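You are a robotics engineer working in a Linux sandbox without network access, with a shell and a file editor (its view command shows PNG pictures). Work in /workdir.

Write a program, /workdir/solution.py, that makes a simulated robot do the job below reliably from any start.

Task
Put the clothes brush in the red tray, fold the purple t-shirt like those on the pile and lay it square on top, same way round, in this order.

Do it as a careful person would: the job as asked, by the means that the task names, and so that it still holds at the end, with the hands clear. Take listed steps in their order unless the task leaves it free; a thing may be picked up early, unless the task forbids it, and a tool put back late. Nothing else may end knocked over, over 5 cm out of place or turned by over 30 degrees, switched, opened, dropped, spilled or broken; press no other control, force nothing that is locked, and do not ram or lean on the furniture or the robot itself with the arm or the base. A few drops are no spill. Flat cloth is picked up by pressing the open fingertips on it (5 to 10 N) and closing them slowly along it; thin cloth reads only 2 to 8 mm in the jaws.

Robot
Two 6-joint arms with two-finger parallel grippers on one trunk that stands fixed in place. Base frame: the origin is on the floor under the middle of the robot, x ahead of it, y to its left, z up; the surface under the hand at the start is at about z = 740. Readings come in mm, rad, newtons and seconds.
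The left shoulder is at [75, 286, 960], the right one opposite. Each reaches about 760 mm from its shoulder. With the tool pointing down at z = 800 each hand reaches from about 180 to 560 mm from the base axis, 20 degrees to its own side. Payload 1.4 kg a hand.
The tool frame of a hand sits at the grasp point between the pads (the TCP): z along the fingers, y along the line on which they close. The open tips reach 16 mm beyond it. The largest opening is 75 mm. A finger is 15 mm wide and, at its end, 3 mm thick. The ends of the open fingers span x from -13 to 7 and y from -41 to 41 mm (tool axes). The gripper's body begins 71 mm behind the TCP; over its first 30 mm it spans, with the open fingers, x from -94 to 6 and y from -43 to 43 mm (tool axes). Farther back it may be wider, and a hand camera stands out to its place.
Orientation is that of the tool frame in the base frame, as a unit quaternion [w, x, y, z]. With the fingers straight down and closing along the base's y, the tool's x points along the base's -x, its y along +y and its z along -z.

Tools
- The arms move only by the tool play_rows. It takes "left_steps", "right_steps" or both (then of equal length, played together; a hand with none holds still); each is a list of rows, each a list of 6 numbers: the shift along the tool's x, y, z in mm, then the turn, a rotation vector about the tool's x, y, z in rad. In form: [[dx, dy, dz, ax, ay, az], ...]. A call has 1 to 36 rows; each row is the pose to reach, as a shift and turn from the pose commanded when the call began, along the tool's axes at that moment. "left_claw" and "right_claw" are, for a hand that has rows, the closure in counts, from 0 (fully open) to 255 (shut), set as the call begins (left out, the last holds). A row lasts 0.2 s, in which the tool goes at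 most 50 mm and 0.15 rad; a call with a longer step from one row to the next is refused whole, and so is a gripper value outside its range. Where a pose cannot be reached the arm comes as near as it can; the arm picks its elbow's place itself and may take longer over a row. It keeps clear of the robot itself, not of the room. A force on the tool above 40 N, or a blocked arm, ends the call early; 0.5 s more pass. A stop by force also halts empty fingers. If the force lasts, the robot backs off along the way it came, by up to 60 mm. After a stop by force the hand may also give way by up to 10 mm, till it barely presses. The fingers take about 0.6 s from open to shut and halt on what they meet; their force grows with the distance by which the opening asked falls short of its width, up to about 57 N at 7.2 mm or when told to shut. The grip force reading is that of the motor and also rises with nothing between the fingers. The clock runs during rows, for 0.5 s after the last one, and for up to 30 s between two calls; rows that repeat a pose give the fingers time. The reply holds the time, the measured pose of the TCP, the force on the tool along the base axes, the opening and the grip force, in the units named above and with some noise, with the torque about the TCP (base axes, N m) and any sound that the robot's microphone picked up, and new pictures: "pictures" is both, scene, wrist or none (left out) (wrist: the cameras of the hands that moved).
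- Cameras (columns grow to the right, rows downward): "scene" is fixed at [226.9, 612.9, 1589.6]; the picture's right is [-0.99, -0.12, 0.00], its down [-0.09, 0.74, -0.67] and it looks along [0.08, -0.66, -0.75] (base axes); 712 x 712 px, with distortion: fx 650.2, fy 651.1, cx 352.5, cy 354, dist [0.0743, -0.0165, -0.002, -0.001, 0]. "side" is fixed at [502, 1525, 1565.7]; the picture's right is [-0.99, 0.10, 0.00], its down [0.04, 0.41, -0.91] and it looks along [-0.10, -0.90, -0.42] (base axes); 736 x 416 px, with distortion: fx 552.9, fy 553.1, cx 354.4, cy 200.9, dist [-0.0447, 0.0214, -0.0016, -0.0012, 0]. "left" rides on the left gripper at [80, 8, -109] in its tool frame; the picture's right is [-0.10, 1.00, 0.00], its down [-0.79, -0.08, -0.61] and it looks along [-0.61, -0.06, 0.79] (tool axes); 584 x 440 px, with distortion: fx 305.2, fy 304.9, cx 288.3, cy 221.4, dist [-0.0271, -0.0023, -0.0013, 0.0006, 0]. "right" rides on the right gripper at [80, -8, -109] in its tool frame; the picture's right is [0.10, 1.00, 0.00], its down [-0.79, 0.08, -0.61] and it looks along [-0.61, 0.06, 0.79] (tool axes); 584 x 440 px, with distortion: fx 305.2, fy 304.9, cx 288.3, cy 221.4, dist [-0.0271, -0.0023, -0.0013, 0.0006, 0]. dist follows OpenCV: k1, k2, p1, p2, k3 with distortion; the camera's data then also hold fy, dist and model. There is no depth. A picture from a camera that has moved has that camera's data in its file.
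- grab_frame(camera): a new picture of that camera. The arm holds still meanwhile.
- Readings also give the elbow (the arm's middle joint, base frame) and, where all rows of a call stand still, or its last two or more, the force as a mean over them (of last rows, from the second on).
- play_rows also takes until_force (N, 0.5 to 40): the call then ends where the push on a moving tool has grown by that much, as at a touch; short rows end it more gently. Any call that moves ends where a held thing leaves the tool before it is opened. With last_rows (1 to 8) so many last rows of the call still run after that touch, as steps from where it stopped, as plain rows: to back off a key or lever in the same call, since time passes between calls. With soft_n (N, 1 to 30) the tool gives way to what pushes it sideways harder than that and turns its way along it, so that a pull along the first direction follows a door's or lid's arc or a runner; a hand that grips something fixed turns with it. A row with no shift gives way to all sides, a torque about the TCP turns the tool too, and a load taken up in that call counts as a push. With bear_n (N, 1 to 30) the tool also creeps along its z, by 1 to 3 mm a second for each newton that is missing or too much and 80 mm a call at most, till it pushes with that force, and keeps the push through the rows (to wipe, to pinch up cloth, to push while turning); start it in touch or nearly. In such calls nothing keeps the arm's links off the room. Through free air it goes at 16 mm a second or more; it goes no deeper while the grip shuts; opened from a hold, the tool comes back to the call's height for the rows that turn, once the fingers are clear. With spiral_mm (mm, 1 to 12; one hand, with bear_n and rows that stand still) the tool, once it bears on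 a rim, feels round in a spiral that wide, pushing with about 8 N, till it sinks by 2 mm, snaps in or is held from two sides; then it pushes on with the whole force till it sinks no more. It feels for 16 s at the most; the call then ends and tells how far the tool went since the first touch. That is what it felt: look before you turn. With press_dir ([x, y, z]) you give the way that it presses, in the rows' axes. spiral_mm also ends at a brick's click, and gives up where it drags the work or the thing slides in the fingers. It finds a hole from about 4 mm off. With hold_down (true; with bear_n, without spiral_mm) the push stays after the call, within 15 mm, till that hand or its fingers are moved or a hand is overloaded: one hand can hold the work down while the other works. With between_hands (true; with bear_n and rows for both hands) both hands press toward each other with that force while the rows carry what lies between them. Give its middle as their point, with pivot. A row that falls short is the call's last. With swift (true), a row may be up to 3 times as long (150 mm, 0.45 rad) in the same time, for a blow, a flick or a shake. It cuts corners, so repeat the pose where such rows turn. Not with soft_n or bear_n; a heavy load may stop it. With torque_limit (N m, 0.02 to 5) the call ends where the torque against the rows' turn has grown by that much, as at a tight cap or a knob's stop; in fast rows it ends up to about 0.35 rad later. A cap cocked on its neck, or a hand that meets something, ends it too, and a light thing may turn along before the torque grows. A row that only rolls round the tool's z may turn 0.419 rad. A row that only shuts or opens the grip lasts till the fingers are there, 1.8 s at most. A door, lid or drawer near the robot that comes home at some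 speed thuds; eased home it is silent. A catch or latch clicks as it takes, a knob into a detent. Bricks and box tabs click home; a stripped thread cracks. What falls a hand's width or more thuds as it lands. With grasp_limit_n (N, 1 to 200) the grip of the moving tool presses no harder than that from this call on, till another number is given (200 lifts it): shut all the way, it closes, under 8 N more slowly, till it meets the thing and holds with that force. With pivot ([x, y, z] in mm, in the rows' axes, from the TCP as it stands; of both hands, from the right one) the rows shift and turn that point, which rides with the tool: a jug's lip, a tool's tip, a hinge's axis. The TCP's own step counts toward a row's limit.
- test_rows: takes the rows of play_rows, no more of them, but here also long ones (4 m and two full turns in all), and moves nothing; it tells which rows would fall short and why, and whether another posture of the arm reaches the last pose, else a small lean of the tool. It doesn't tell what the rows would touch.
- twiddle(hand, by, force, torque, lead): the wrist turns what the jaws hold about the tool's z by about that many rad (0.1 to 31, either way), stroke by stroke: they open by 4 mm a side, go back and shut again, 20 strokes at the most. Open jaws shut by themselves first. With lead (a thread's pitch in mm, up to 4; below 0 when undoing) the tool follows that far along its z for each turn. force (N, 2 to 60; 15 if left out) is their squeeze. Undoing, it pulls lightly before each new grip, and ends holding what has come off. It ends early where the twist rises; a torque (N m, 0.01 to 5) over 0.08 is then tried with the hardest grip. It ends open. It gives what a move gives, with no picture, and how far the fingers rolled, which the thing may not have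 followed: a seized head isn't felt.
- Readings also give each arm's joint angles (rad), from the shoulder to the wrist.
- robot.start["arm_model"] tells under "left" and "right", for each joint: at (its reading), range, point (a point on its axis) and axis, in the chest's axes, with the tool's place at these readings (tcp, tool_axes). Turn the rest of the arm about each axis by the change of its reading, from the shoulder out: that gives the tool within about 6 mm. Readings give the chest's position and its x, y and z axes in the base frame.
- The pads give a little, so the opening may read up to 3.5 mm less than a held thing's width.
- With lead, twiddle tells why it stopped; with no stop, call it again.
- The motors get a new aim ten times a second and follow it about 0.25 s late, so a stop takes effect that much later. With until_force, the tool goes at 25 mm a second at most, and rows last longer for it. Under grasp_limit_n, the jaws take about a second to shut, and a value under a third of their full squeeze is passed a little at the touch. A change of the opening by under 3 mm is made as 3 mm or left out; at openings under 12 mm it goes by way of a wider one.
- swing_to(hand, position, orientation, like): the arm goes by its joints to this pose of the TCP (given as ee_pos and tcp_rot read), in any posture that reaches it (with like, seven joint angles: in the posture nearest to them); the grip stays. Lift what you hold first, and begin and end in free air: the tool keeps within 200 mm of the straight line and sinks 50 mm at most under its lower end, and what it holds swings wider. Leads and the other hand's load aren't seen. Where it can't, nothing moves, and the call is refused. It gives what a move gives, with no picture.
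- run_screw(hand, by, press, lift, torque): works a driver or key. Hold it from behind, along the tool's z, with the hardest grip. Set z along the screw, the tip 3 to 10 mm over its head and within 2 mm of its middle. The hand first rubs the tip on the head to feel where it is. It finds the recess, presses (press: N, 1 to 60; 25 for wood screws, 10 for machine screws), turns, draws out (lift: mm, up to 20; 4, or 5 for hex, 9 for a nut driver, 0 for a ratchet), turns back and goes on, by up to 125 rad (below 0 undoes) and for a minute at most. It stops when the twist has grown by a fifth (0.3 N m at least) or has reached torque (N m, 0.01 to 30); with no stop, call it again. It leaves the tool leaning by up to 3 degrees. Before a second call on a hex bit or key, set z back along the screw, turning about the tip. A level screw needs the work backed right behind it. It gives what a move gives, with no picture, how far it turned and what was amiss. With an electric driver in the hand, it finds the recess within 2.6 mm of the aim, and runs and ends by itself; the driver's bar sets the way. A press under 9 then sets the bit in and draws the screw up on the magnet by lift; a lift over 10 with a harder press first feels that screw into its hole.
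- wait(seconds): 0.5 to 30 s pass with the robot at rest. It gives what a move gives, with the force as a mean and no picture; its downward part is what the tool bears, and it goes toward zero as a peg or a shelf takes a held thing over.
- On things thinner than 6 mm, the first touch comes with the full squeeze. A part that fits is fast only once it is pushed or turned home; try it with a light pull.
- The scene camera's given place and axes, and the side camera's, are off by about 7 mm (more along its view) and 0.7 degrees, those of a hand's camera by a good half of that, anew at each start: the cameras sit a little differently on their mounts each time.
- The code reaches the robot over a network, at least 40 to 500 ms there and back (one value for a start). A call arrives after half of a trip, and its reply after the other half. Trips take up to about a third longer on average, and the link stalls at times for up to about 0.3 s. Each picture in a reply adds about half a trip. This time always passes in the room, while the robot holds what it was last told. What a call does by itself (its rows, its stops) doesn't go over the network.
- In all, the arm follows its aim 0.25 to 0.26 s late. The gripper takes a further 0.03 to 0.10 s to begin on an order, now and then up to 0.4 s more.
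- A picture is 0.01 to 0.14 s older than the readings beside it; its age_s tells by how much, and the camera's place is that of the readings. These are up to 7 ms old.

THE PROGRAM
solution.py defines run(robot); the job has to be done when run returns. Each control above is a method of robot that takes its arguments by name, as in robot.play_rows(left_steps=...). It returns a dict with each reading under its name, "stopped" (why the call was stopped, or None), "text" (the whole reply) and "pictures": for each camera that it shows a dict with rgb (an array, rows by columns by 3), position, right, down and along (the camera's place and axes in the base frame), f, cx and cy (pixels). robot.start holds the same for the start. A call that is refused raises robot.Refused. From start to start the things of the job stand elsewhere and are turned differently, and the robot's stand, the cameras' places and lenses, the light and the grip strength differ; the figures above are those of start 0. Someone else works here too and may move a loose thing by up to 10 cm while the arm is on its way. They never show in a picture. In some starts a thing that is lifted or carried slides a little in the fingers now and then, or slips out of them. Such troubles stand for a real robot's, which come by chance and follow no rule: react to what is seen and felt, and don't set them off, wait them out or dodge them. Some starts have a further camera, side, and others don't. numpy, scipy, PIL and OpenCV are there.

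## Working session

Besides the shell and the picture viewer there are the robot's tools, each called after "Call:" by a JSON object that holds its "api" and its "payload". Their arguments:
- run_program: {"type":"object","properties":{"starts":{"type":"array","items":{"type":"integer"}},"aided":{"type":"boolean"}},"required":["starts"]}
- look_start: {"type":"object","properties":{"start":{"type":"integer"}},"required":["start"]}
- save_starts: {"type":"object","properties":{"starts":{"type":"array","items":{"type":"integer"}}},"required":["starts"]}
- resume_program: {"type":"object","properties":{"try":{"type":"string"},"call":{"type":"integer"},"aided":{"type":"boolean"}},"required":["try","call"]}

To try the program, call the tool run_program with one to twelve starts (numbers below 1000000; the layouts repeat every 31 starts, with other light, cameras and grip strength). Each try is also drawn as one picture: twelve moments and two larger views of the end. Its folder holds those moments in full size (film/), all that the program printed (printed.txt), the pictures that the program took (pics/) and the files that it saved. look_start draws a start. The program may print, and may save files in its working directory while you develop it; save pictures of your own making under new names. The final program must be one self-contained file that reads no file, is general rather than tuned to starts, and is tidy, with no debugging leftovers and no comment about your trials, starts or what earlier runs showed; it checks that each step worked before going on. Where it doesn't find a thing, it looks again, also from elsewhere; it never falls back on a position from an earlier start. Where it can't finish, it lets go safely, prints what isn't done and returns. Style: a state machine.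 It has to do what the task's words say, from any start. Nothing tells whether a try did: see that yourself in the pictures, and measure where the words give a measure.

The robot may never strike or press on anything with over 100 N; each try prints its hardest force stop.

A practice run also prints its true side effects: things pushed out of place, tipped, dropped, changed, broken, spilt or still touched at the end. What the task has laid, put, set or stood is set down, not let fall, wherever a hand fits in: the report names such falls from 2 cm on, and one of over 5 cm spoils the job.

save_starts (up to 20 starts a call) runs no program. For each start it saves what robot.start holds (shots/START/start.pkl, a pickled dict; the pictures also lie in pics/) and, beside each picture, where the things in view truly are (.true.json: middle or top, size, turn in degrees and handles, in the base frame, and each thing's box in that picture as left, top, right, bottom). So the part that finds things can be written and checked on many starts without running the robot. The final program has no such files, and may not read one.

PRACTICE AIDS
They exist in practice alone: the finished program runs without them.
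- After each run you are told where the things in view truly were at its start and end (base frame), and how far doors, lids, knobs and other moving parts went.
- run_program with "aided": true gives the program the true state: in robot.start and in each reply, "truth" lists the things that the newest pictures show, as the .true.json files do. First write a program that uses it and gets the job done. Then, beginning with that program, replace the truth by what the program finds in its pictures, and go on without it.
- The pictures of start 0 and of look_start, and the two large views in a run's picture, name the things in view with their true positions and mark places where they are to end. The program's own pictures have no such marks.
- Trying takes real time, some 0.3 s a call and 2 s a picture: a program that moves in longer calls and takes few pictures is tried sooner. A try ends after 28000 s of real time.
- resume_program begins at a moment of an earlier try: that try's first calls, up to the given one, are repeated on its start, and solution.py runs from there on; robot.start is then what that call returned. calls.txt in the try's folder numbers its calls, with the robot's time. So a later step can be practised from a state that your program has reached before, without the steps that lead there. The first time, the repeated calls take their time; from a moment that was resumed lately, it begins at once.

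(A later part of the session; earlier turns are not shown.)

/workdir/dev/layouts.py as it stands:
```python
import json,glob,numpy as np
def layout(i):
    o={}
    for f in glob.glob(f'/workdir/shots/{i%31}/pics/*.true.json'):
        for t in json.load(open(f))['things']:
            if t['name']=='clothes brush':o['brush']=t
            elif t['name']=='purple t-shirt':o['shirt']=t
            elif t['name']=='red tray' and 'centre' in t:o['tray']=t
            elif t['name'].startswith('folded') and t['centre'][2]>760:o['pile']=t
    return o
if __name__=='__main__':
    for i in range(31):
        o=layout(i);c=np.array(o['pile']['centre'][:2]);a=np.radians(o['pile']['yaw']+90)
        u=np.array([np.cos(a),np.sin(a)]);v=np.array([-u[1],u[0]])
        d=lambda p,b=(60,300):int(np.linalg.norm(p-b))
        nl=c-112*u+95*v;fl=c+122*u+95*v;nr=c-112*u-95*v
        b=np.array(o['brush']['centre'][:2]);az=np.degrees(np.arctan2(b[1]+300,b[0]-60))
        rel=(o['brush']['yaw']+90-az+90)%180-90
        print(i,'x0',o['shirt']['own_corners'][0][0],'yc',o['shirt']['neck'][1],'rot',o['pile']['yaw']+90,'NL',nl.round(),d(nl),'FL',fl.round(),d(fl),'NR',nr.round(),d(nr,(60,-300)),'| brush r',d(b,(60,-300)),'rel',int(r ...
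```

```bash
cd /workdir; cat src/3_motion.py src/4_brush.py src/5_cloth.py
```

```text
# ---------------------------------------------------------------- motion

OPEN, SHUT = 0, 255
ROW_SHIFT, ROW_TURN, ROWS_PER_CALL = 49.0, 0.147, 36


def claw_for(opening):
    return int(np.clip(round((75 - opening) * 255 / 75), OPEN, SHUT))


def parking_pose(hand, eye):
    """A pose out to the hand's own side that hides the least of the table from the camera."""
    table = np.array([(x, y, TABLE) for x in range(190, 780, 50) for y in range(-600, 500, 50)])
    poses = [(np.r_[at(np.r_[ARM_BASE[hand], SIDE[hand] * heading], radius), 920], facing(SIDE[hand] * heading, 10))
             for heading, radius in ((85, 270), (100, 270), (115, 400), (130, 420))]
    return min(poses, key=lambda pose: np.sum(sight_clearance(eye, table, hand, pose) < 0))


def drawn_back(hand, pose):
    """A pose above the given one and nearer to the arm's base, to come in from."""
    return moved(pose, turn("z", azimuth(hand, pose[0])) @ (-35, 0, 105))


def between(start, end, share):
    rotation = Rotation.from_matrix(start[1].T @ end[1]).as_rotvec() * share
    return start[0] + (end[0] - start[0]) * share, start[1] @ Rotation.from_rotvec(rotation).as_matrix()


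def around(hand, start, end, share):
    """Like between, but on an arc round the arm's base."""
    base = np.r_[ARM_BASE[hand], 0]
    angles = [azimuth(hand, pose[0]) for pose in (start, end)]
    ends = [(turn("z", -a) @ (p - base), turn("z", -a) @ r) for a, (p, r) in zip(angles, (start, end))]
    position, rotation = between(*ends, share)
    swing = turn("z", angles[0] + (angles[1] - angles[0]) * share)
    return base + swing @ position, swing @ rotation


def strides(start, end, step):
    angle = np.arccos(np.clip((np.trace(start[1].T @ end[1]) - 1) / 2, -1, 1))
    return max(np.linalg.norm(end[0] - start[0]) / step, angle / ROW_TURN)


class Arms:
    """Takes the hands through poses. A way maps each moving hand to a list of poses."""

    def __init__(self, robot):
        self.robot = robot
        self.reply = robot.start
        self.offset = {hand: np.zeros(3) for hand in HANDS}
        self.aim = {hand: self.pose(hand) for hand in HANDS}
        self.goal = dict(self.aim)
        self.lag = {hand: np.zeros(3) for hand in HANDS}
        self.claw = {hand: OPEN for hand in HANDS}
        self.astray = set()
        eye = np.asarray(robot.start["pictures"]["scene"]["position"])
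        self.parking = {hand: parking_pose(hand, eye) for hand in HANDS}

    def pose(self, hand):
        w, x, y, z = self.reply[hand + "_tcp_rot"]
        return self.reply[hand + "_ee_pos"] + self.offset[hand], Rotation.from_quat([x, y, z, w]).as_matrix()

    def correct(self, hand, shift):
        """The hand truly lies by this shift from where it was believed to be."""
        self.offset[hand] = self.offset[hand] + shift
        self.aim[hand], self.goal[hand] = moved(self.aim[hand], shift), moved(self.goal[hand], shift)

    def opening(self, hand):
        return self.reply[hand + "_gripper_width"]

    def miss(self, hand):
        return tip_of(self.goal[hand]) - tip_of(self.pose(hand))

    def steps(self, way):
        """Rows for play_rows: shifts and turns from the commanded pose, in its axes."""
        rows = {}
        for hand, poses in way.items():
            origin, axes = self.aim[hand]
            rows[hand + "_steps"] = [np.r_[axes.T @ (p - origin), Rotation.from_matrix(axes.T @ r).as_rotvec()]
                                     .tolist() for p, r in poses]
        return rows

    def play(self, way, claw=None, **options):
        if claw is not None:
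            options.update({hand + "_claw": claw for hand in way})
            self.claw.update({hand: claw for hand in way})
        self.reply = self.robot.play_rows(**self.steps(way), **options)
        short = re.search(r"out of reach[^(]*\(row (\d+):.*short by ([\d.]+) mm", self.reply["text"])
        for hand, poses in way.items():
            self.aim[hand] = poses[int(short[1]) - 1 if short else -1]
            if self.reply["stopped"] or short and float(short[2]) > 15:
                self.aim[hand] = self.pose(hand)
        if self.reply["stopped"] or short:
            self.astray.update(way)
        if self.reply["stopped"]:
            raise Trouble(f"the move was stopped: {self.reply['stopped']}")
        return not short

    def move(self, way, step=ROW_SHIFT, hold=0, claw=None, arc=False, **options):
        """Go through the way's poses, all hands in step; False if a pose was out of reach."""
        rows = {hand: [self.aim[hand]] for hand in way}
        for poses in zip(*way.values()):
            legs = {hand: (rows[hand][-1], moved(pose, self.lag[hand])) for hand, pose in zip(way, poses)}
            count = max(1, int(np.ceil(max(strides(*leg, step) for leg in legs.values()))))
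            while True:
                shares = np.arange(1, count + 1) / count
                new = {hand: [around(hand, *leg, s) if arc else between(*leg, s) for s in shares]
                       for hand, leg in legs.items()}
                excess = max(strides(a, b, step) for hand in way
                             for a, b in zip([rows[hand][-1]] + new[hand], new[hand]))
                if excess <= 1.001:
                    break
                count += 1
            for hand in way:
                rows[hand] += new[hand]
        rows = {hand: poses[1:] + poses[-1:] * hold for hand, poses in rows.items()}
        self.goal.update({hand: poses[-1] for hand, poses in way.items()})
        total = len(next(iter(rows.values())))
        return all(self.play({hand: poses[first:first + ROWS_PER_CALL] for hand, poses in rows.items()},
                             claw, **options) for first in range(0, total, ROWS_PER_CALL))

    def travel(self, way, **options):
        """A long move through free air."""
        for hand in way:
            self.lag[hand] = np.zeros(3)
        return self.move(way, arc=True, **options)

    def shift(self, hands, shift, **options):
        return self.move({hand: [moved(self.goal[hand], shift)] for hand in hands}, **options)

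    def allow_for_lag(self, hands, share=(1, 1, 1)):
        """The soft joints rest off their aim: from now on, aim beyond by as much."""
        for hand in hands:
            self.lag[hand] = np.clip(self.lag[hand] + self.miss(hand) * share, -25, 25)

    def settle(self, hands, tolerance=3.0):
        if max(np.linalg.norm(self.miss(hand)) for hand in hands) > tolerance:
            self.allow_for_lag(hands)
            self.shift(hands, 0)

    def grip(self, hands, claw, **options):
        self.play({hand: [self.aim[hand]] for hand in hands}, claw, **options)

    def park(self, hands=HANDS):
        """Take the hands out of the camera's way; there, a lost command is set anew."""
        way = {hand: [self.parking[hand]] for hand in hands if apart(self.aim[hand][0], self.parking[hand][0]) > 20}
        if way:
            self.travel(way)
        for hand in sorted(self.astray.intersection(hands)):
            position, rotation = self.parking[hand]
            x, y, z, w = Rotation.from_matrix(rotation).as_quat()
            self.reply = self.robot.swing_to(hand=hand, position=(position - self.offset[hand]).tolist(),
                                             orientation=[w, x, y, z])
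            self.aim[hand] = self.goal[hand] = self.parking[hand]
            self.astray.discard(hand)


# ---------------------------------------------------------------- plans for the brush

GRASP_HEIGHT = BRUSH_TOP - 7


def upright_grasp(brush):
    """The left hand's pose straight over the brush's middle, if it reaches there."""
    pose = np.r_[brush[:2], GRASP_HEIGHT + 2], facing(nearest_axis(brush[2], azimuth("left", brush)))
    return pose if leeway("left", pose, (0, 55)) > 3 else None


def leaning_grasp(brush, pile):
    """The right hand's plainest grasp as (pose, lean), or None.

    To reach farther it leans along the brush, takes it nearer to its end, comes a little
    askew so that the jaws turn it, and rolls.
    """
    outward = azimuth("right", brush)
    axis = np.r_[brush[:2], nearest_axis(brush[2], outward)]
    sense = np.sign(axis[2] - outward)
    options = itertools.product(range(0, 49, 4), (0, 15, 28, 36, 45), (0, 8, 16, 24), (0, 5, 10))
    for lean, offset, skew, roll in sorted(options, key=lambda o: np.dot(o, (0.15, 0.2, 0.4, 1))):
        if offset + 0.42 * skew > 46:
            continue
        pose = (np.r_[at(axis, -offset), GRASP_HEIGHT + 0.4 * roll],
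                facing(axis[2] - sense * skew, lean, -sense * roll))
        if leeway("right", pose, (0, 55)) > 3 and hand_clear(pose, pile):
            return pose, lean
    return None


def relay_pose(shirt, lean):
    """Where the right hand sets the brush on the flat shirt, in the left hand's reach."""
    poses = [(np.array([x, y, GRASP_HEIGHT + 2]), facing(heading, lean))
             for x in (360, 390) for y in (20, 50) for heading in (10, 25)
             if abs(local(shirt, (x, y))[1]) < 150]
    if not poses:
        raise Trouble("there is no place to pass the brush on")
    return max(poses, key=lambda pose: leeway("right", pose, (0, 60)))


def hook_stroke(brush, pile):
    """The right hand's two poses that pull the brush's nearer end round from behind, or None."""
    outward = azimuth("right", brush)
    axis = np.r_[brush[:2], nearest_axis(brush[2], outward + 15)]
    sense = np.sign(axis[2] - outward)
    behind = at(axis, -32, -sense * 36)
    pull = turn("z", outward + 0.5 * nearest_axis(axis[2] + 90 - outward, 0)) @ (-66, 0, 0)
    for lean, twist in itertools.product(range(30, 75, 3), (60, -60, 80, -80, 100, -100)):
        start = tips_at(behind, TABLE + 14, facing(outward, lean) @ turn("z", twist))
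        if leeway("right", start, (0, 45)) > 3 and all(hand_clear(moved(start, k * pull), pile) for k in (0, 0.5, 1)):
            return start, moved(start, pull)
    return None


# ---------------------------------------------------------------- plans for the shirt and the pile

HEM_PINCH, SHOULDER_PINCH = (26.0, 108.0), (460.0, 92.0)
NEAREST_HEM = 184.0
STRIP_MIDDLE = 20.0
FLAP, FLAP_DRAG = 180.0, 20.0
MIDDLE_FOLD, MIDDLE_INSET, MIDDLE_DEPTH = 253.0, 50.0, 28.0
GATHERED = 37.0
LAY_DRAG, LAY_PITCH, LAY_RISE = 20.0, 20.0, 15.0
LAY_LEAN = {"left": 44.0, "right": 20.0}


def far_pose(hand, point, height, least_lean=0):
    """The hand at the shirt's shoulder, leaning outward no more than its reach needs."""
    for lean in range(least_lean, 80, 2):
        pose = tips_at(point, height, facing(azimuth(hand, point), lean))
        if leeway(hand, pose) > 5:
            return pose
    raise Trouble("the shirt's shoulder is out of reach")


def near_pose(hand, point, height):
    """The hand at the hem, leaning away from the robot and, when high, from the other arm."""
    roll = -SIDE[hand] * np.clip(0.3 * (height - CLOTH), 0, 20)
    return tips_at(point, height, turn("x", roll) @ facing(SIDE[hand] * 17, -14))


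def side_fold(shirt, side, middle):
    """The poses to pinch one side's crease, and the ways to lift it and to lay it down.

    Lifted by its crease, the side hangs down; moving outward again lays it under the body.
    The shirt ends with its middle line at y = middle.
    """
    far, near = HANDS[::side]
    pinch, lift, lay = {}, {}, {}
    for hand, (u, v) in ((far, SHOULDER_PINCH), (near, HEM_PINCH)):
        start = at(shirt, u, side * v)
        start[0] = max(start[0], NEAREST_HEM + 24)
        end = np.array([start[0], middle + side * (v - 8)])
        top = end - (0, side * (FLAP + FLAP_DRAG))
        marks = [(start - (0, side * 5), 25), (0.55 * start + 0.45 * top, 95), (top, 188),
                 (end - (0, side * (80 + FLAP_DRAG)), 72), (end - (0, side * (10 + FLAP_DRAG)), 11), (end, 2)]
        if hand == far:
            pinch[hand] = far_pose(hand, start, CLOTH)
            poses = [far_pose(hand, point, CLOTH + height, 36) for point, height in marks]
        else:
            pinch[hand] = near_pose(hand, start, CLOTH)
            poses = [near_pose(hand, point, CLOTH + height) for point, height in marks]
        lift[hand], lay[hand] = poses[:3], poses[3:]
    return pinch, lift, lay


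def across(spot, u, half_span, height, pitch=0.0):
    """Both hands side by side on a line across a spot, closing along it."""
    return {hand: tips_at(at(spot, u, SIDE[hand] * half_span), height,
                          turn("z", spot[2]) @ turn("y", -pitch) @ facing(-SIDE[hand] * 90, LAY_LEAN[hand]))
            for hand in HANDS}


def through(*stations):
    """A way through stations that each give a pose for every hand."""
    return {hand: [station[hand] for station in stations] for hand in stations[0]}


def lay_stations(pile, half_span):
    """From hanging over the pile's far edge to lying with the fold on its near edge."""
    hanging = MIDDLE_FOLD - GATHERED
    end = -PILE_LENGTH / 2 + 0.8 * GATHERED
    top = end + hanging + LAY_DRAG
    return [across(pile, u, half_span, PILE_TOP + height, pitch) for u, height, pitch in (
        (top, hanging + LAY_RISE, 45), (top - 35, hanging - 10, 42), (end + 50, 65, 25), (end, 20, LAY_PITCH))]


def course(start, end):
    """Spots on the arc along which the pile slides sideways from start to end."""
    swing = end[2] - start[2]
    steps = [turn("z", swing * share) @ np.r_[end[:2] - start[:2], swing] / 8
             for share in (np.arange(8) + 0.5) / 8 - 0.5]
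    return start + np.cumsum([np.zeros(3)] + steps, axis=0)


def slip_of(start, end):
    """The angle between the pile's sideways direction and the way that it has to go."""
    return nearest_axis(bearing(end - start) - (start[2] + end[2]) / 2 - 90, 0)


def steerable(start, end):
    return abs(slip_of(start, end)) < 22 and abs(end[2] - start[2]) < np.degrees(apart(start, end) / 300)


def laying_leeway(pile):
    stations = lay_stations(pile, 42)
    return min(leeway(hand, pose) for station in (stations[0], stations[-1]) for hand, pose in station.items())


def laying_spot(pile, edge):
    """Where both hands reach the pile, right of the strip's edge; the pile's own spot if it will do."""
    def merit(spot):
        return (min(laying_leeway(spot), 14) - 0.12 * abs(spot[2] - pile[2]) - 0.01 * slip_of(pile, spot) ** 2
                - 0.5 * max(0, 358 - spot[0]))

    if pile[0] > 355 and laying_leeway(pile) > 6:
        return pile
    spots = [np.array([x, edge - 130 - 2 * abs(heading), heading])
             for x in range(330, 450, 8) for heading in range(-18, 25, 3)]
    spots = [spot for spot in spots if steerable(pile, spot)]
    if not spots:
        raise Trouble("the pile cannot be brought in reach of both hands")
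    return max(spots, key=merit)


def push_stroke(start, end, leans):
    """The right hand's poses that slide the pile with the flat of its open fingers, lean by lean."""
    side = -np.sign(local(start, end)[1])
    ahead = -side * PILE_WIDTH / 2 * np.tan(np.radians(np.clip(slip_of(start, end), -20, 20)))
    for lean in leans:
        def pose(spot, gap):
            point = at(spot, ahead, side * (PILE_WIDTH / 2 + 7 + gap + 31 * np.tan(np.radians(max(lean, 0)))))
            return tips_at(point, TABLE + 10, facing(spot[2] + side * 90, lean))

        stroke = [pose(start, 30)] + [pose(spot, 0) for spot in course(start, end)] + [pose(end, 30)]
        if min(leeway("right", stroke[k], (0, 65)) for k in (0, -1)) > 3:
            return stroke
    raise Trouble("the pile's flank is out of reach")
```

```bash
cd /workdir; cat src/6_job.py; cat dev/hook.py dev/exp018.py dev/build.sh
```

```text
# ---------------------------------------------------------------- the job

HUES = {"brush": WOOD, "tray": RED, "shirt": PURPLE, "pile": PURPLE}
MOST_TROUBLES, MOST_STATES = 8, 50


class Job:
    """Each state is a method that returns the next state.

    After a trouble the hands let go and the job goes on from the state in self.resume.
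    """

    def __init__(self, robot):
        self.robot = robot
        self.arms = Arms(robot)
        self.correction = np.zeros(6)
        self.view = None
        self.shape = {"brush": BRUSH, "tray": TRAY, "shirt": SHIRT, "pile": PILE}
        self.spot = {}
        self.home = None
        self.folded_side = 0
        self.resume = self.calibrate
        self.to_do = ["brush in the tray", "shirt folded", "shirt on the pile"]

    # ------------------------------------------------------------ looking

    def glance(self):
        return View(self.robot.grab_frame(camera="scene")["pictures"]["scene"], self.correction)

    def other_views(self):
        """Views from each hand's camera held over its half of the table, then from the side camera."""
        for hand in HANDS[::-1]:
            for heading in (-15, 15):
                base = np.r_[ARM_BASE[hand], heading]
                self.arms.travel({hand: [(np.r_[at(base, 300), 1040], facing(heading, 15))]}, hold=2)
                yield View(self.robot.grab_frame(camera=hand)["pictures"][hand], np.zeros(6))
            self.arms.park()
        if "side" in self.robot.start["pictures"]:
            yield View(self.robot.grab_frame(camera="side")["pictures"]["side"], np.zeros(6))

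    def locate(self, view, name, need):
        spot = view.find(self.shape[name], HUES[name], need, self.spot.get(name))
        if spot is not None:
            self.spot[name] = spot
        return spot is not None

    def look(self, *names):
        self.arms.park()
        self.view = self.glance()
        for name in names:
            if not self.locate(self.view, name, 0.5):
                if not any(self.locate(view, name, 0.6) for view in self.other_views()):
                    raise Trouble(f"the {name} is not to be seen")
                self.arms.park()

    def has_moved(self, name):
        return self.glance().shows_shift(self.view, self.shape[name], HUES[name], self.spot[name])

    def check_unmoved(self, name):
        if self.has_moved(name):
            raise Trouble(f"the {name} has been moved")

    def touch(self, hand, point):
        """Rest the shut fingertips on the shirt; gives what the camera and the arm make of their place."""
        arms = self.arms
        pose = showing_pose(hand, point, self.view.eye)
        way = {other: [arms.parking[other]] * 2 for other in HANDS}
        way[hand] = [moved(pose, 70 * UP), moved(pose, 20 * UP)]
        arms.travel(way, claw=SHUT)
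        arms.move({hand: [moved(pose, -16 * UP)]}, step=12)
        view, reached = self.glance(), arms.pose(hand)
        arms.shift([hand], 90 * UP, step=30)
        height = pose[0][2] - reached[0][2]
        pixel = view.find_fingertips(moved(reached, height * UP))
        return height, (hand, view.picture, pixel, tip_of(reached))

    def calibrate(self):
        """Bring the scene camera and the arms' readings into agreement."""
        self.look("shirt")
        touches, heights = [], {hand: [] for hand in HANDS}
        for hand in HANDS:
            for u, v in ((140, 90), (340, 110), (240, 20), (150, -30)):
                height, touch = self.touch(hand, at(self.spot["shirt"], u, SIDE[hand] * v))
                heights[hand].append(height)
                touches += [touch] if touch[2] is not None else []
                if sum(touch[0] == hand for touch in touches) == 2:
                    break
        if len(touches) < 2:
            raise Trouble("the camera does not show the fingertips")
        self.correction, offsets = reconcile(touches)
        for hand in HANDS:
            self.arms.correct(hand, np.r_[offsets[hand], np.clip(np.mean(heights[hand]), -10, 10)])
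        return self.find_brush

    # ------------------------------------------------------------ the brush

    def take_brush(self, hand, pose):
        """Grasp the brush; gives the height of the grasp."""
        arms = self.arms
        arms.travel({hand: [drawn_back(hand, pose), moved(pose, 50 * UP)]}, claw=OPEN)
        arms.allow_for_lag([hand], (1, 1, 0.5))
        self.check_unmoved("brush")
        arms.move({hand: [pose]}, step=20)
        if arms.miss(hand)[2] < -11:
            raise Trouble("a finger came down on the brush")
        arms.settle([hand])
        arms.grip([hand], SHUT, grasp_limit_n=200)
        self.check_brush_held(hand)
        return arms.pose(hand)[0][2]

    def check_brush_held(self, hand):
        if not 30 < self.arms.opening(hand) < 52:
            raise Trouble("the brush is not in the hand")

    def set_brush_down(self, hand, pose):
        arms = self.arms
        self.check_brush_held(hand)
        arms.allow_for_lag([hand], (1, 1, 0))
        arms.lag[hand][2] = 0
        arms.move({hand: [moved(pose, -4 * UP)]}, step=12)
        arms.grip([hand], claw_for(62))
        arms.shift([hand], 130 * UP, step=30)

    def find_brush(self):
        self.resume = self.find_brush
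        self.look("brush", "tray", "pile", "shirt")
        brush, tray = self.spot["brush"], self.spot["tray"]
        if np.all(abs(local(tray, [at(brush, -45), at(brush, 45)])) < (82, 38)):
            self.to_do.remove("brush in the tray")
            return self.find_flat_shirt
        if upright_grasp(brush):
            return self.brush_to_tray
        return self.pass_brush if leaning_grasp(brush, self.spot["pile"]) else self.turn_brush

    def turn_brush(self):
        """Pull a brush that lies crosswise and too far out round toward the robot."""
        arms = self.arms
        stroke = hook_stroke(self.spot["brush"], self.spot["pile"])
        if stroke is None:
            raise Trouble("the brush is out of reach")
        start, end = stroke
        arms.travel({"right": [drawn_back("right", start), moved(start, 45 * UP)]}, claw=SHUT)
        arms.allow_for_lag(["right"], (1, 1, 0.5))
        self.check_unmoved("brush")
        arms.move({"right": [start]}, step=15)
        arms.move({"right": [end]}, step=10)
        arms.move({"right": [moved(between(end, start, 0.15), 40 * UP), drawn_back("right", end)]}, step=25)
        return self.find_brush

    def pass_brush(self):
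        """The right hand brings the brush to where the left one reaches it."""
        arms, pile = self.arms, self.spot["pile"]
        pose, lean = leaning_grasp(self.spot["brush"], pile)
        end = relay_pose(self.spot["shirt"], lean)
        height = self.take_brush("right", pose)
        path = [around("right", pose, end, share) for share in np.linspace(0, 1, 12)]
        low = all(hand_clear(moved(p, 35 * UP), pile) and not over_pile(pile, p[0], 75) for p in path)
        lift = (35 if low else 62) * UP
        arms.shift(["right"], lift, step=15)
        arms.allow_for_lag(["right"], (0, 0, 1))
        arms.move({"right": [moved(end, lift)]}, step=30, arc=True)
        self.set_brush_down("right", (np.r_[end[0][:2], height + CLOTH - TABLE], end[1]))
        return self.find_brush

    def brush_to_tray(self):
        arms = self.arms
        height = self.take_brush("left", upright_grasp(self.spot["brush"]))
        arms.shift(["left"], 42 * UP, step=15)
        for _ in range(3):
            tray = self.spot["tray"]
            end = np.r_[tray[:2], height + TRAY_FLOOR - CLOTH], facing(nearest_axis(tray[2], azimuth("left", tray)))
            arms.allow_for_lag(["left"], (0, 0, 1))
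            arms.move({"left": [moved(end, 40 * UP)]}, step=30, arc=True)
            if not self.has_moved("tray"):
                self.set_brush_down("left", end)
                return self.find_brush
            arms.shift(["left"], 90 * UP)
            self.look("tray")
            arms.travel({"left": [moved(end, 130 * UP)]})
        raise Trouble("the tray does not stay in one place")

    # ------------------------------------------------------------ the shirt

    def pinch(self, poses, approach, opening, depth, thickness):
        """Press the open fingertips on the cloth and close them along it, harder if it is missed."""
        arms, hands = self.arms, list(poses)
        arms.travel({hand: [approach[hand], moved(pose, 55 * UP), moved(pose, 14 * UP)]
                     for hand, pose in poses.items()}, claw=claw_for(opening))
        self.check_unmoved("shirt")
        for extra in (0, 7, 14):
            arms.move({hand: [moved(poses[hand], -(depth + extra) * UP)] for hand in hands}, step=12)
            arms.grip(hands, SHUT, grasp_limit_n=40)
            hands = [hand for hand in hands if arms.opening(hand) < thickness]
            if not hands:
                return
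            arms.move({hand: [moved(poses[hand], 14 * UP)] for hand in hands}, step=12, claw=claw_for(opening))
        raise Trouble("the cloth was not pinched up")

    def check_cloth_held(self):
        if min(self.arms.opening(hand) for hand in HANDS) < 1.5:
            raise Trouble("the shirt has slipped from a hand")

    def find_flat_shirt(self):
        self.resume = self.find_flat_shirt
        self.look("shirt")
        return self.draw_shirt if self.spot["shirt"][0] > NEAREST_HEM + 22 else self.fold_side

    def draw_shirt(self):
        """Pull a shirt whose shoulders lie too far out toward the robot by its hem."""
        arms, shirt = self.arms, self.spot["shirt"]
        points = {hand: at(shirt, HEM_PINCH[0], SIDE[hand] * 130) for hand in HANDS}
        poses = {hand: near_pose(hand, points[hand], CLOTH) for hand in HANDS}
        self.pinch(poses, {hand: moved(poses[hand], (40, 0, 130)) for hand in HANDS}, 46, 18, 1.5)
        pull = np.array([NEAREST_HEM + 4 - shirt[0], 0, 0])
        arms.move({hand: [moved(poses[hand], 10 * UP), moved(poses[hand], pull + 5 * UP)] for hand in HANDS}, step=15)
        self.check_cloth_held()
        arms.grip(HANDS, claw_for(46))
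        arms.shift(HANDS, (30, 0, 130), step=30)
        return self.find_flat_shirt

    def fold_side(self):
        """Fold one side under, shifting the shirt so that the strip ends between the arms."""
        arms, shirt = self.arms, self.spot["shirt"]
        lies = at(shirt, NECK / 2)[1]
        side = -self.folded_side or (1 if lies < STRIP_MIDDLE + 15 else -1)
        wanted = STRIP_MIDDLE + (0 if self.folded_side else side * (FLAP_DRAG + 8))
        pinch, lift, lay = side_fold(shirt, side, side * max(side * wanted, side * lies + FLAP_DRAG + 8))
        far, near = HANDS[::side]
        aside = {far: (np.array([480.0, side * 320, 900]), facing(0, 25)),
                 near: (np.array([290.0, -side * 120, 890]), facing(0))}
        self.pinch(pinch, aside, 46, 18, 1.5)
        arms.move(lift, step=35, hold=1)
        self.check_cloth_held()
        arms.move(lay, step=25)
        self.check_cloth_held()
        arms.grip(HANDS, claw_for(46))
        arms.travel({hand: [moved(arms.goal[hand], (10, -side * 20, 60) if hand == near else 65 * UP), aside[hand]]
                     for hand in HANDS})
        self.spot["shirt"] = np.array([shirt[0], wanted, 0])
        self.shape["shirt"] = STRIP if self.folded_side else ONE_SIDE_FOLDED[side]
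        self.folded_side = side
        return self.find_strip if self.shape["shirt"] is STRIP else self.find_flat_shirt

    def find_strip(self):
        self.resume = self.find_strip
        self.look("shirt", "pile")
        pile = self.spot["pile"]
        edge = min(at(self.spot["shirt"], u, -v)[1] for u, v in HALF_STRIP)
        self.destination = laying_spot(pile, edge)
        if apart(pile, self.destination) > 25 and (self.home is None or laying_leeway(pile) < 3):
            return self.fetch_pile
        return self.fold_onto_pile

    def push_pile(self, end, leans):
        arms = self.arms
        behind, *stroke, clear = push_stroke(self.spot["pile"], end, leans)
        arms.travel({"right": [drawn_back("right", moved(behind, 30 * UP)), moved(behind, 65 * UP)]}, claw=OPEN)
        arms.allow_for_lag(["right"], (1, 1, 0))
        self.check_unmoved("pile")
        arms.move({"right": [behind]}, step=20)
        if arms.miss("right")[2] < -16:
            raise Trouble("the fingers came down on the pile")
        arms.allow_for_lag(["right"], (0, 0, 0.5))
        arms.move({"right": stroke}, step=22)
        arms.settle(["right"], 6)
        arms.move({"right": [clear, moved(clear, 65 * UP), drawn_back("right", moved(clear, 45 * UP))]}, step=40)
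        self.spot["pile"] = end

    def fetch_pile(self):
        """Only the right hand reaches the pile's place: slide the pile to where both do."""
        start = self.spot["pile"]
        self.push_pile(self.destination, (0, 8, 16, 22))
        if self.home is None:
            self.home = start
        return self.find_strip

    def fold_onto_pile(self):
        """Lift the strip by its middle, so that it hangs double, and lay it on the pile collar up."""
        arms, pile = self.arms, self.spot["pile"]
        middle, width = self.view.section(self.spot["shirt"], MIDDLE_FOLD)
        poses = across(middle, 0, width / 2 - MIDDLE_INSET, CLOTH + 4)
        self.pinch(poses, across(middle, 10, 150, CLOTH + 140), 75, MIDDLE_DEPTH, 5.2)
        half_span = apart(*(tip_of(arms.pose(hand)) for hand in HANDS)) / 2
        over, touching, low, laid = lay_stations(pile, half_span)
        hanging = MIDDLE_FOLD - GATHERED + LAY_RISE
        arms.move(through(across(middle, 0, half_span, CLOTH + 30),
                          across(middle, 10, half_span, CLOTH + 0.6 * hanging, 22),
                          across(middle, 25, half_span, PILE_TOP + hanging + 10, 42)), step=35)
        self.check_cloth_held()
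        arms.allow_for_lag(HANDS, (0, 0, 1))
        arms.move(through(over), step=30, hold=1)
        arms.allow_for_lag(HANDS, (0.7, 0.7, 0.8))
        arms.shift(HANDS, 0, hold=2)
        self.check_cloth_held()
        for hand in HANDS:
            arms.lag[hand] *= 0.3
        arms.move(through(touching, low), step=22)
        arms.allow_for_lag(HANDS)
        arms.move(through(laid), step=20)
        self.check_cloth_held()
        arms.grip(HANDS, claw_for(31))
        axes = turn("z", pile[2])
        arms.move({hand: [moved(laid[hand], axes @ (-8, 0, 32)), moved(laid[hand], axes @ (15, SIDE[hand] * 10, 95))]
                   for hand in HANDS}, step=25)
        arms.travel({"left": [(np.array([300.0, 100, 930]), facing(-50, 15))],
                     "right": [(np.array([320.0, -380, 930]), facing(20, 10))]})
        return self.check_stack

    def check_stack(self):
        self.resume = self.check_stack
        self.look()
        return self.return_pile if self.home is not None else None

    def return_pile(self):
        self.push_pile(self.home, (-15, -8, 0))
        self.home = None
        return self.check_stack

    # ------------------------------------------------------------ running

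    def let_go(self):
        """Set down whatever is held, open the hands and take them clear."""
        arms = self.arms
        busy = [hand for hand in HANDS if apart(arms.aim[hand][0], arms.parking[hand][0]) > 20]
        holding = [hand for hand in busy if arms.claw[hand] == SHUT and arms.opening(hand) > 1.5]
        for hand in holding:
            pose = arms.pose(hand)
            floor = PILE_TOP if "pile" in self.spot and over_pile(self.spot["pile"], pose[0], 10) else TABLE
            arms.move({hand: [moved(pose, min(0, floor + 16 - tip_of(pose)[2]) * UP)]}, step=20)
        if holding:
            arms.grip(holding, claw_for(62))
        if busy:
            arms.move({hand: [moved(arms.aim[hand], max(0, 890 - arms.aim[hand][0][2]) * UP)] for hand in busy}, step=30)
        arms.park()

    def run(self):
        state, troubles = self.calibrate, 0
        for _ in range(MOST_STATES):
            try:
                state = state()
            except (Trouble, self.robot.Refused) as trouble:
                print(f"{state.__name__}: {trouble}")
                troubles += 1
                self.let_go()
                state = self.resume if troubles < MOST_TROUBLES else None
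            if state is None:
                break
        print("Not done: " + ", ".join(self.to_do) if self.to_do else "Done.")


def run(robot):
    Job(robot).run()
# development hooks: logging and truth
import sys,os,time,pickle,json,traceback
sys.path.insert(0,'/workdir/dev')
from layouts import layout
np.set_printoptions(precision=1,suppress=True,linewidth=200)
_f=open('log.txt','w',buffering=1)
def log(*a): print(*a,file=_f)
def startno(): return int(os.getcwd().split('start')[-1].split('_')[0])
def truths(i):
    o=layout(i);s=o['shirt']['neck']
    return dict(shirt=np.array([s[0]-484,s[1],0]),**{k:np.array([*o[k]['centre'][:2],o[k]['yaw']+90]) for k in ('pile','tray','brush')})
_play=Arms.play;_n=[0]
def _logged(self,way,claw=None,**k):
    t=time.time();fr=sys._getframe(1);who=[]
    while fr and len(who)<6:
        if fr.f_code.co_name not in('<genexpr>','run','_logged'):who.append(fr.f_code.co_name)
        fr=fr.f_back
    try: return _play(self,way,claw,**k)
    finally:
        r=self.reply;_n[0]+=1
        log(f'[{_n[0]}] {"<".join(who[:4])} rows={len(next(iter(way.values())))} t={r["t"]} real={time.time()-t:.0f} stop={r["stopped"]}')
        for h in way:
            p,R=self.pose(h)
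            log('   ',h,'tip',tip_of((p,R)),'off',-self.miss(h),'lag',self.lag[h],'rot',np.degrees(Rotation.from_matrix(R@self.aim[h][1].T).as_rotvec()),'F',r[h+'_contact_force'],'w',self.opening(h),r[h+'_grasp_force'])
        for l in r['text'].split('\n'):
            if not l.startswith(('t:','left_','right_','chest')) and l.strip() and 'joints allow' not in l and 'stops so far' not in l: log('    >',l)
Arms.play=_logged
THINGS={'brush':(BRUSH,WOOD),'tray':(TRAY,RED),'shirt':(SHIRT,PURPLE),'pile':(PILE,PURPLE)}
NAMES=dict(brush=BRUSH,tray=TRAY,pile=PILE,shirt=SHIRT,strip=STRIP,onceL=ONE_SIDE_FOLDED[1],onceR=ONE_SIDE_FOLDED[-1])
_find=View.find
def _lfind(self,shape,hue,need,hint=None):
    s=_find(self,shape,hue,need,hint);log('find',[k for k,v in NAMES.items() if v is shape],s,round(self.share,2));return s
View.find=_lfind
def truefit(pic,T,names=('shirt','tray','brush')):
    v=View(pic,np.zeros(6));px={}
    for k in names:
        sh,hue=THINGS[k];h=sh[:,2].mean();sp=_find(v,sh,hue,.3)
        if sp is None or apart(sp,T[k])>45:continue
        o=np.concatenate(v.outlines(hue,h));o=o[gaps_to(v.silhouette(sh,sp,h),o)<7]
        px[k]=v.pixels(np.c_[o,np.full(len(o),h)])
    sc=np.r_[7,7,7,[np.radians(.5)]*3]
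    def f(c):
        w=View(pic,c*sc)
        return np.concatenate([c*4]+[gaps_to(w.silhouette(THINGS[k][0],T[k],THINGS[k][0][:,2].mean()),w.onto(p,THINGS[k][0][:,2].mean())) for k,p in px.items()])
    return least_squares(f,np.zeros(6),loss='soft_l1',f_scale=3).x*sc

def _wrap(cls,name,after=None):
    f=getattr(cls,name)
    def g(self,*a,**k):
        if cls is Job and not a:log('STATE',name,self.arms.reply['t'],'cpu %.1f'%time.process_time())
        try:r=f(self,*a,**k)
        except Trouble as e:
            if cls is Job and not a:log('TROUBLE',name,e)
            raise
        if after:after(self,a,r)
        return r
    g.__name__=name;setattr(cls,name,g)
def _truth(self,a=None,r=None):
    for t in getattr(self,'last_truth',[]):
        if 'shirt' in t['name'] and 'neck' in t:log('   truth shirt',{k:t[k] for k in ('own_corners','corners','neck','top_z')})
        elif 'centre' in t:log('   truth',t['name'],t['centre'],t['yaw']+90,t.get('tilt'))
def _glance(self):
    r=self.robot.grab_frame(camera='scene');self.last_truth=r.get('truth',[]);return View(r['pictures']['scene'],self.correction)
Job.glance=_glance
for _s in [k for k,v in vars(Job).items() if callable(v) and v.__code__.co_argcount==1 and k not in('glance','other_views','run','look') and not k.startswith('check_cloth')]:_wrap(Job,_s)
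_look=Job.look
def _llook(self,*n):
    try:_look(self,*n)
    finally:_truth(self)
Job.look=_llook
_wrap(Job,'calibrate',lambda s,a,r:log('calib',s.correction[:3],np.degrees(s.correction[3:]),s.arms.offset))
_wrap(Job,'touch',lambda s,a,r:log('touch',a,r[0],r[1][2]))
_wrap(Job,'has_moved',lambda s,a,r:log('has_moved',a,r))
_wrap(View,'section',lambda s,a,r:log('section',r))
def closeups(job,spot):
    job.arms.travel({'right':[(np.r_[at(spot,-150),1030],facing(spot[2],12))]},hold=1)
    job.robot.grab_frame(camera='right')
    if 'side' in job.robot.start['pictures']:job.robot.grab_frame(camera='side')
    job.arms.park()
def run(robot):
    n=startno();V=STARTS.index(n) if n in STARTS else 0
    v=[{},dict(MIDDLE_INSET=60),dict(HEM_PINCH=(26,104),SHOULDER_PINCH=(460,96)),dict(MIDDLE_INSET=42),dict(HEM_PINCH=(26,112),SHOULDER_PINCH=(460,86)),
       dict(FLAP_DRAG=40),dict(HEM_PINCH=(26,100),SHOULDER_PINCH=(460,100),MIDDLE_INSET=55),dict(MIDDLE_DEPTH=22),dict(LAY_DRAG=0),dict(LAY_DRAG=40),dict(LAY_PITCH=35),dict(LAY_PITCH=0)][V]
    globals().update(v);log('variant',v,truths(n));j=Job(robot)
    cs=j.check_stack
    def check_stack():
        j.arms.park();closeups(j,j.spot['pile']);return cs()
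    j.check_stack=check_stack
    j.run();print('t',j.arms.reply['t'])
STARTS=[0,25,22,1,2,10,14,24,30,8,18,28]
#!/bin/bash
# build.sh [experiment]: solution.py from src, with the development hooks if an experiment is named
cd /workdir; cat src/[0-9]_*.py > solution.py
[ -n "$1" ] && cat dev/hook.py dev/$1.py >> solution.py
python3 -m py_compile solution.py && wc -l solution.py
```

```bash
cd /workdir; cat dev/pk.sh dev/zoom.py dev/om.py dev/mont.py dev/t_cal2.py dev/layouts.py dev/sub.py; ls runs/020_start0 runs/020_start0/pics; cat runs/020_start0/printed.txt | tail -30
```

```text
#!/bin/bash
# pk.sh run cam k starts...: k-th last picture of that camera, for the starts in the given order
r=$1;c=$2;k=$3;shift 3
for s in "$@"; do ls /workdir/runs/${r}_start$s/pics/*_$c.png | tail -n $k | head -1; done
"""zoom.py out cols size radius x,y,z|pile files: crops round a world point, enlarged"""
import sys,os,re,ast;sys.path.insert(0,'/workdir/dev')
from ortho import *
out,cols,S,R=sys.argv[1],int(sys.argv[2]),int(sys.argv[3]),float(sys.argv[4]);ims=[]
for f in sys.argv[6:]:
    p=loadpic(f);w=sys.argv[5]
    if w=='home':
        from layouts import layout
        P=np.r_[layout(int(f.split('start')[1].split('/')[0]))['pile']['centre'][:2],785.]
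    else:P=np.array(w.split(','),float)
    c=project(p,P);r=R*p['f']/((P-p['position'])@p['along']);k=S/(2*r)
    im=cv2.warpAffine(p['rgb'],np.array([[k,0,S/2-k*c[0]],[0,k,S*.4-k*c[1]]]),(S,int(S*.8)),flags=cv2.INTER_CUBIC)[...,::-1].astype(np.float32)
    im=(np.clip(im/max(np.percentile(im,90),1)*.85,0,1)**.75*255).astype(np.uint8).copy()
    cv2.putText(im,f.split('/')[-3]+' '+os.path.basename(f)[:-4],(3,14),0,.45,(0,0,255),1);ims.append(im)
while len(ims)%cols:ims.append(ims[0]*0)
cv2.imwrite(out,np.vstack([np.hstack(ims[i:i+cols]) for i in range(0,len(ims),cols)]))
import sys;sys.path.insert(0,'/workdir/dev')
from ortho import *
import os
# om.py out cols scale x0,x1,y0,y1,z files
out,cols,s=sys.argv[1],int(sys.argv[2]),float(sys.argv[3]);x0,x1,y0,y1,z=map(float,sys.argv[4].split(','))
ims=[]
for f in sys.argv[5:]:
    im=ortho(loadpic(f),z,x0,x1,y0,y1,s)[...,::-1].astype(np.float32)
    im=np.clip(im*200/np.percentile(im,90),0,255).astype(np.uint8).copy()
    for x in range(0,1000,100):
        for y in range(-800,700,100): cv2.drawMarker(im,(int((y1-y)*s),int((x1-x)*s)),(0,200,0),0,5)
    cv2.putText(im,f.split('/')[-3]+' '+os.path.basename(f)[:-4],(3,14),0,.45,(0,0,255),1);ims.append(im)
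while len(ims)%cols:ims.append(ims[0]*0)
cv2.imwrite(out,np.vstack([np.hstack(ims[i:i+cols]) for i in range(0,len(ims),cols)]))
import sys,cv2,numpy as np,os
# usage: mont.py out cols height gain files...
out,cols,H,gain=sys.argv[1],int(sys.argv[2]),int(sys.argv[3]),float(sys.argv[4])
ims=[]
for f in sys.argv[5:]:
    crop=None
    if '@' in f: f,c=f.split('@');crop=list(map(int,c.split(',')))
    im=cv2.imread(f)
    if crop: im=im[crop[1]:crop[3],crop[0]:crop[2]]
    im=cv2.resize(im,(int(im.shape[1]*H/im.shape[0]),H),interpolation=cv2.INTER_AREA if im.shape[0]>H else cv2.INTER_CUBIC)
    im=np.clip(im*gain,0,255).astype(np.uint8)
    cv2.putText(im,os.path.basename(f)[:-4],(3,14),0,.5,(0,255,255),1)
    ims.append(im)
rows=[np.hstack(ims[i:i+cols]) for i in range(0,len(ims),cols)]
W=max(r.shape[1] for r in rows)
cv2.imwrite(out,np.vstack([np.pad(r,((0,0),(0,W-r.shape[1]),(0,0))) for r in rows]))
import sys,re,glob
sys.path.insert(0,'/workdir/dev')
from t_find import *
np.set_printoptions(precision=0,suppress=True,linewidth=200)
for d in sorted(glob.glob(f'/workdir/runs/{sys.argv[1]}_start*')):
    n=int(d.split('start')[1]);T=truths(n);L=open(d+'/log.txt').read()
    a=L.index('calib ');out=[]
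    for k in ('brush','tray','pile','shirt'):
        m=re.search(r"find \['%s'\] \[([^\]]*)\] ([\d.]+)"%k,L[a:])
        if m:s=np.array(m[1].split(),float)-T[k];s[2]=nearest_axis(s[2],0);out.append(f'{k} {s} {m[2]}')
    print(n,*out,'touches',len(re.findall('\ntouch',L)),re.findall(r'array\(\[([^\]]*)\]',L[a:].split('\n')[0]))
import json,glob,numpy as np
def layout(i):
    o={}
    for f in glob.glob(f'/workdir/shots/{i%31}/pics/*.true.json'):
        for t in json.load(open(f))['things']:
            if t['name']=='clothes brush':o['brush']=t
            elif t['name']=='purple t-shirt':o['shirt']=t
            elif t['name']=='red tray' and 'centre' in t:o['tray']=t
            elif t['name'].startswith('folded') and t['centre'][2]>760:o['pile']=t
    return o
if __name__=='__main__':
    for i in range(31):
        o=layout(i);c=np.array(o['pile']['centre'][:2]);a=np.radians(o['pile']['yaw']+90)
        u=np.array([np.cos(a),np.sin(a)]);v=np.array([-u[1],u[0]])
        d=lambda p,b=(60,300):int(np.linalg.norm(p-b))
        nl=c-112*u+95*v;fl=c+122*u+95*v;nr=c-112*u-95*v
        b=np.array(o['brush']['centre'][:2]);az=np.degrees(np.arctan2(b[1]+300,b[0]-60))
        rel=(o['brush']['yaw']+90-az+90)%180-90
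        print(i,'x0',o['shirt']['own_corners'][0][0],'yc',o['shirt']['neck'][1],'rot',o['pile']['yaw']+90,'NL',nl.round(),d(nl),'FL',fl.round(),d(fl),'NR',nr.round(),d(nr,(60,-300)),'| brush r',d(b,(60,-300)),'rel',int(rel))
def sub(p,*pairs):
    s=open('/workdir/'+p).read()
    for a,b in pairs:
        assert a in s,(p,a)
        s=s.replace(a,b)
    open('/workdir/'+p,'w').write(s)
runs/020_start0:
calls.txt
film
film.png
log.txt
pics
printed.txt
solution.py

runs/020_start0/pics:
000_left.json
000_left.png
000_right.json
000_right.png
000_scene.json
000_scene.png
000_side.json
000_side.png
002_scene.json
002_scene.png
006_scene.json
006_scene.png
011_scene.json
011_scene.png
016_scene.json
016_scene.png
021_scene.json
021_scene.png
025_scene.json
025_scene.png
028_scene.json
028_scene.png
034_scene.json
034_scene.png
037_scene.json
037_scene.png
048_scene.json
048_scene.png
050_scene.json
050_scene.png
056_scene.json
056_scene.png
062_scene.json
062_scene.png
063_scene.json
063_scene.png
066_scene.json
066_scene.png
076_scene.json
076_scene.png
078_scene.json
078_scene.png
088_scene.json
088_scene.png
090_scene.json
090_scene.png
097_scene.json
097_scene.png
099_scene.json
099_scene.png
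114_right.json
114_right.png
115_side.json
115_side.png
118_scene.json
118_scene.png
120_scene.json
120_scene.png
128_right.json
128_right.png
129_side.json
129_side.png
131_scene.json
131_scene.png
Not done: shirt folded, shirt on the pile
t 231.8
```

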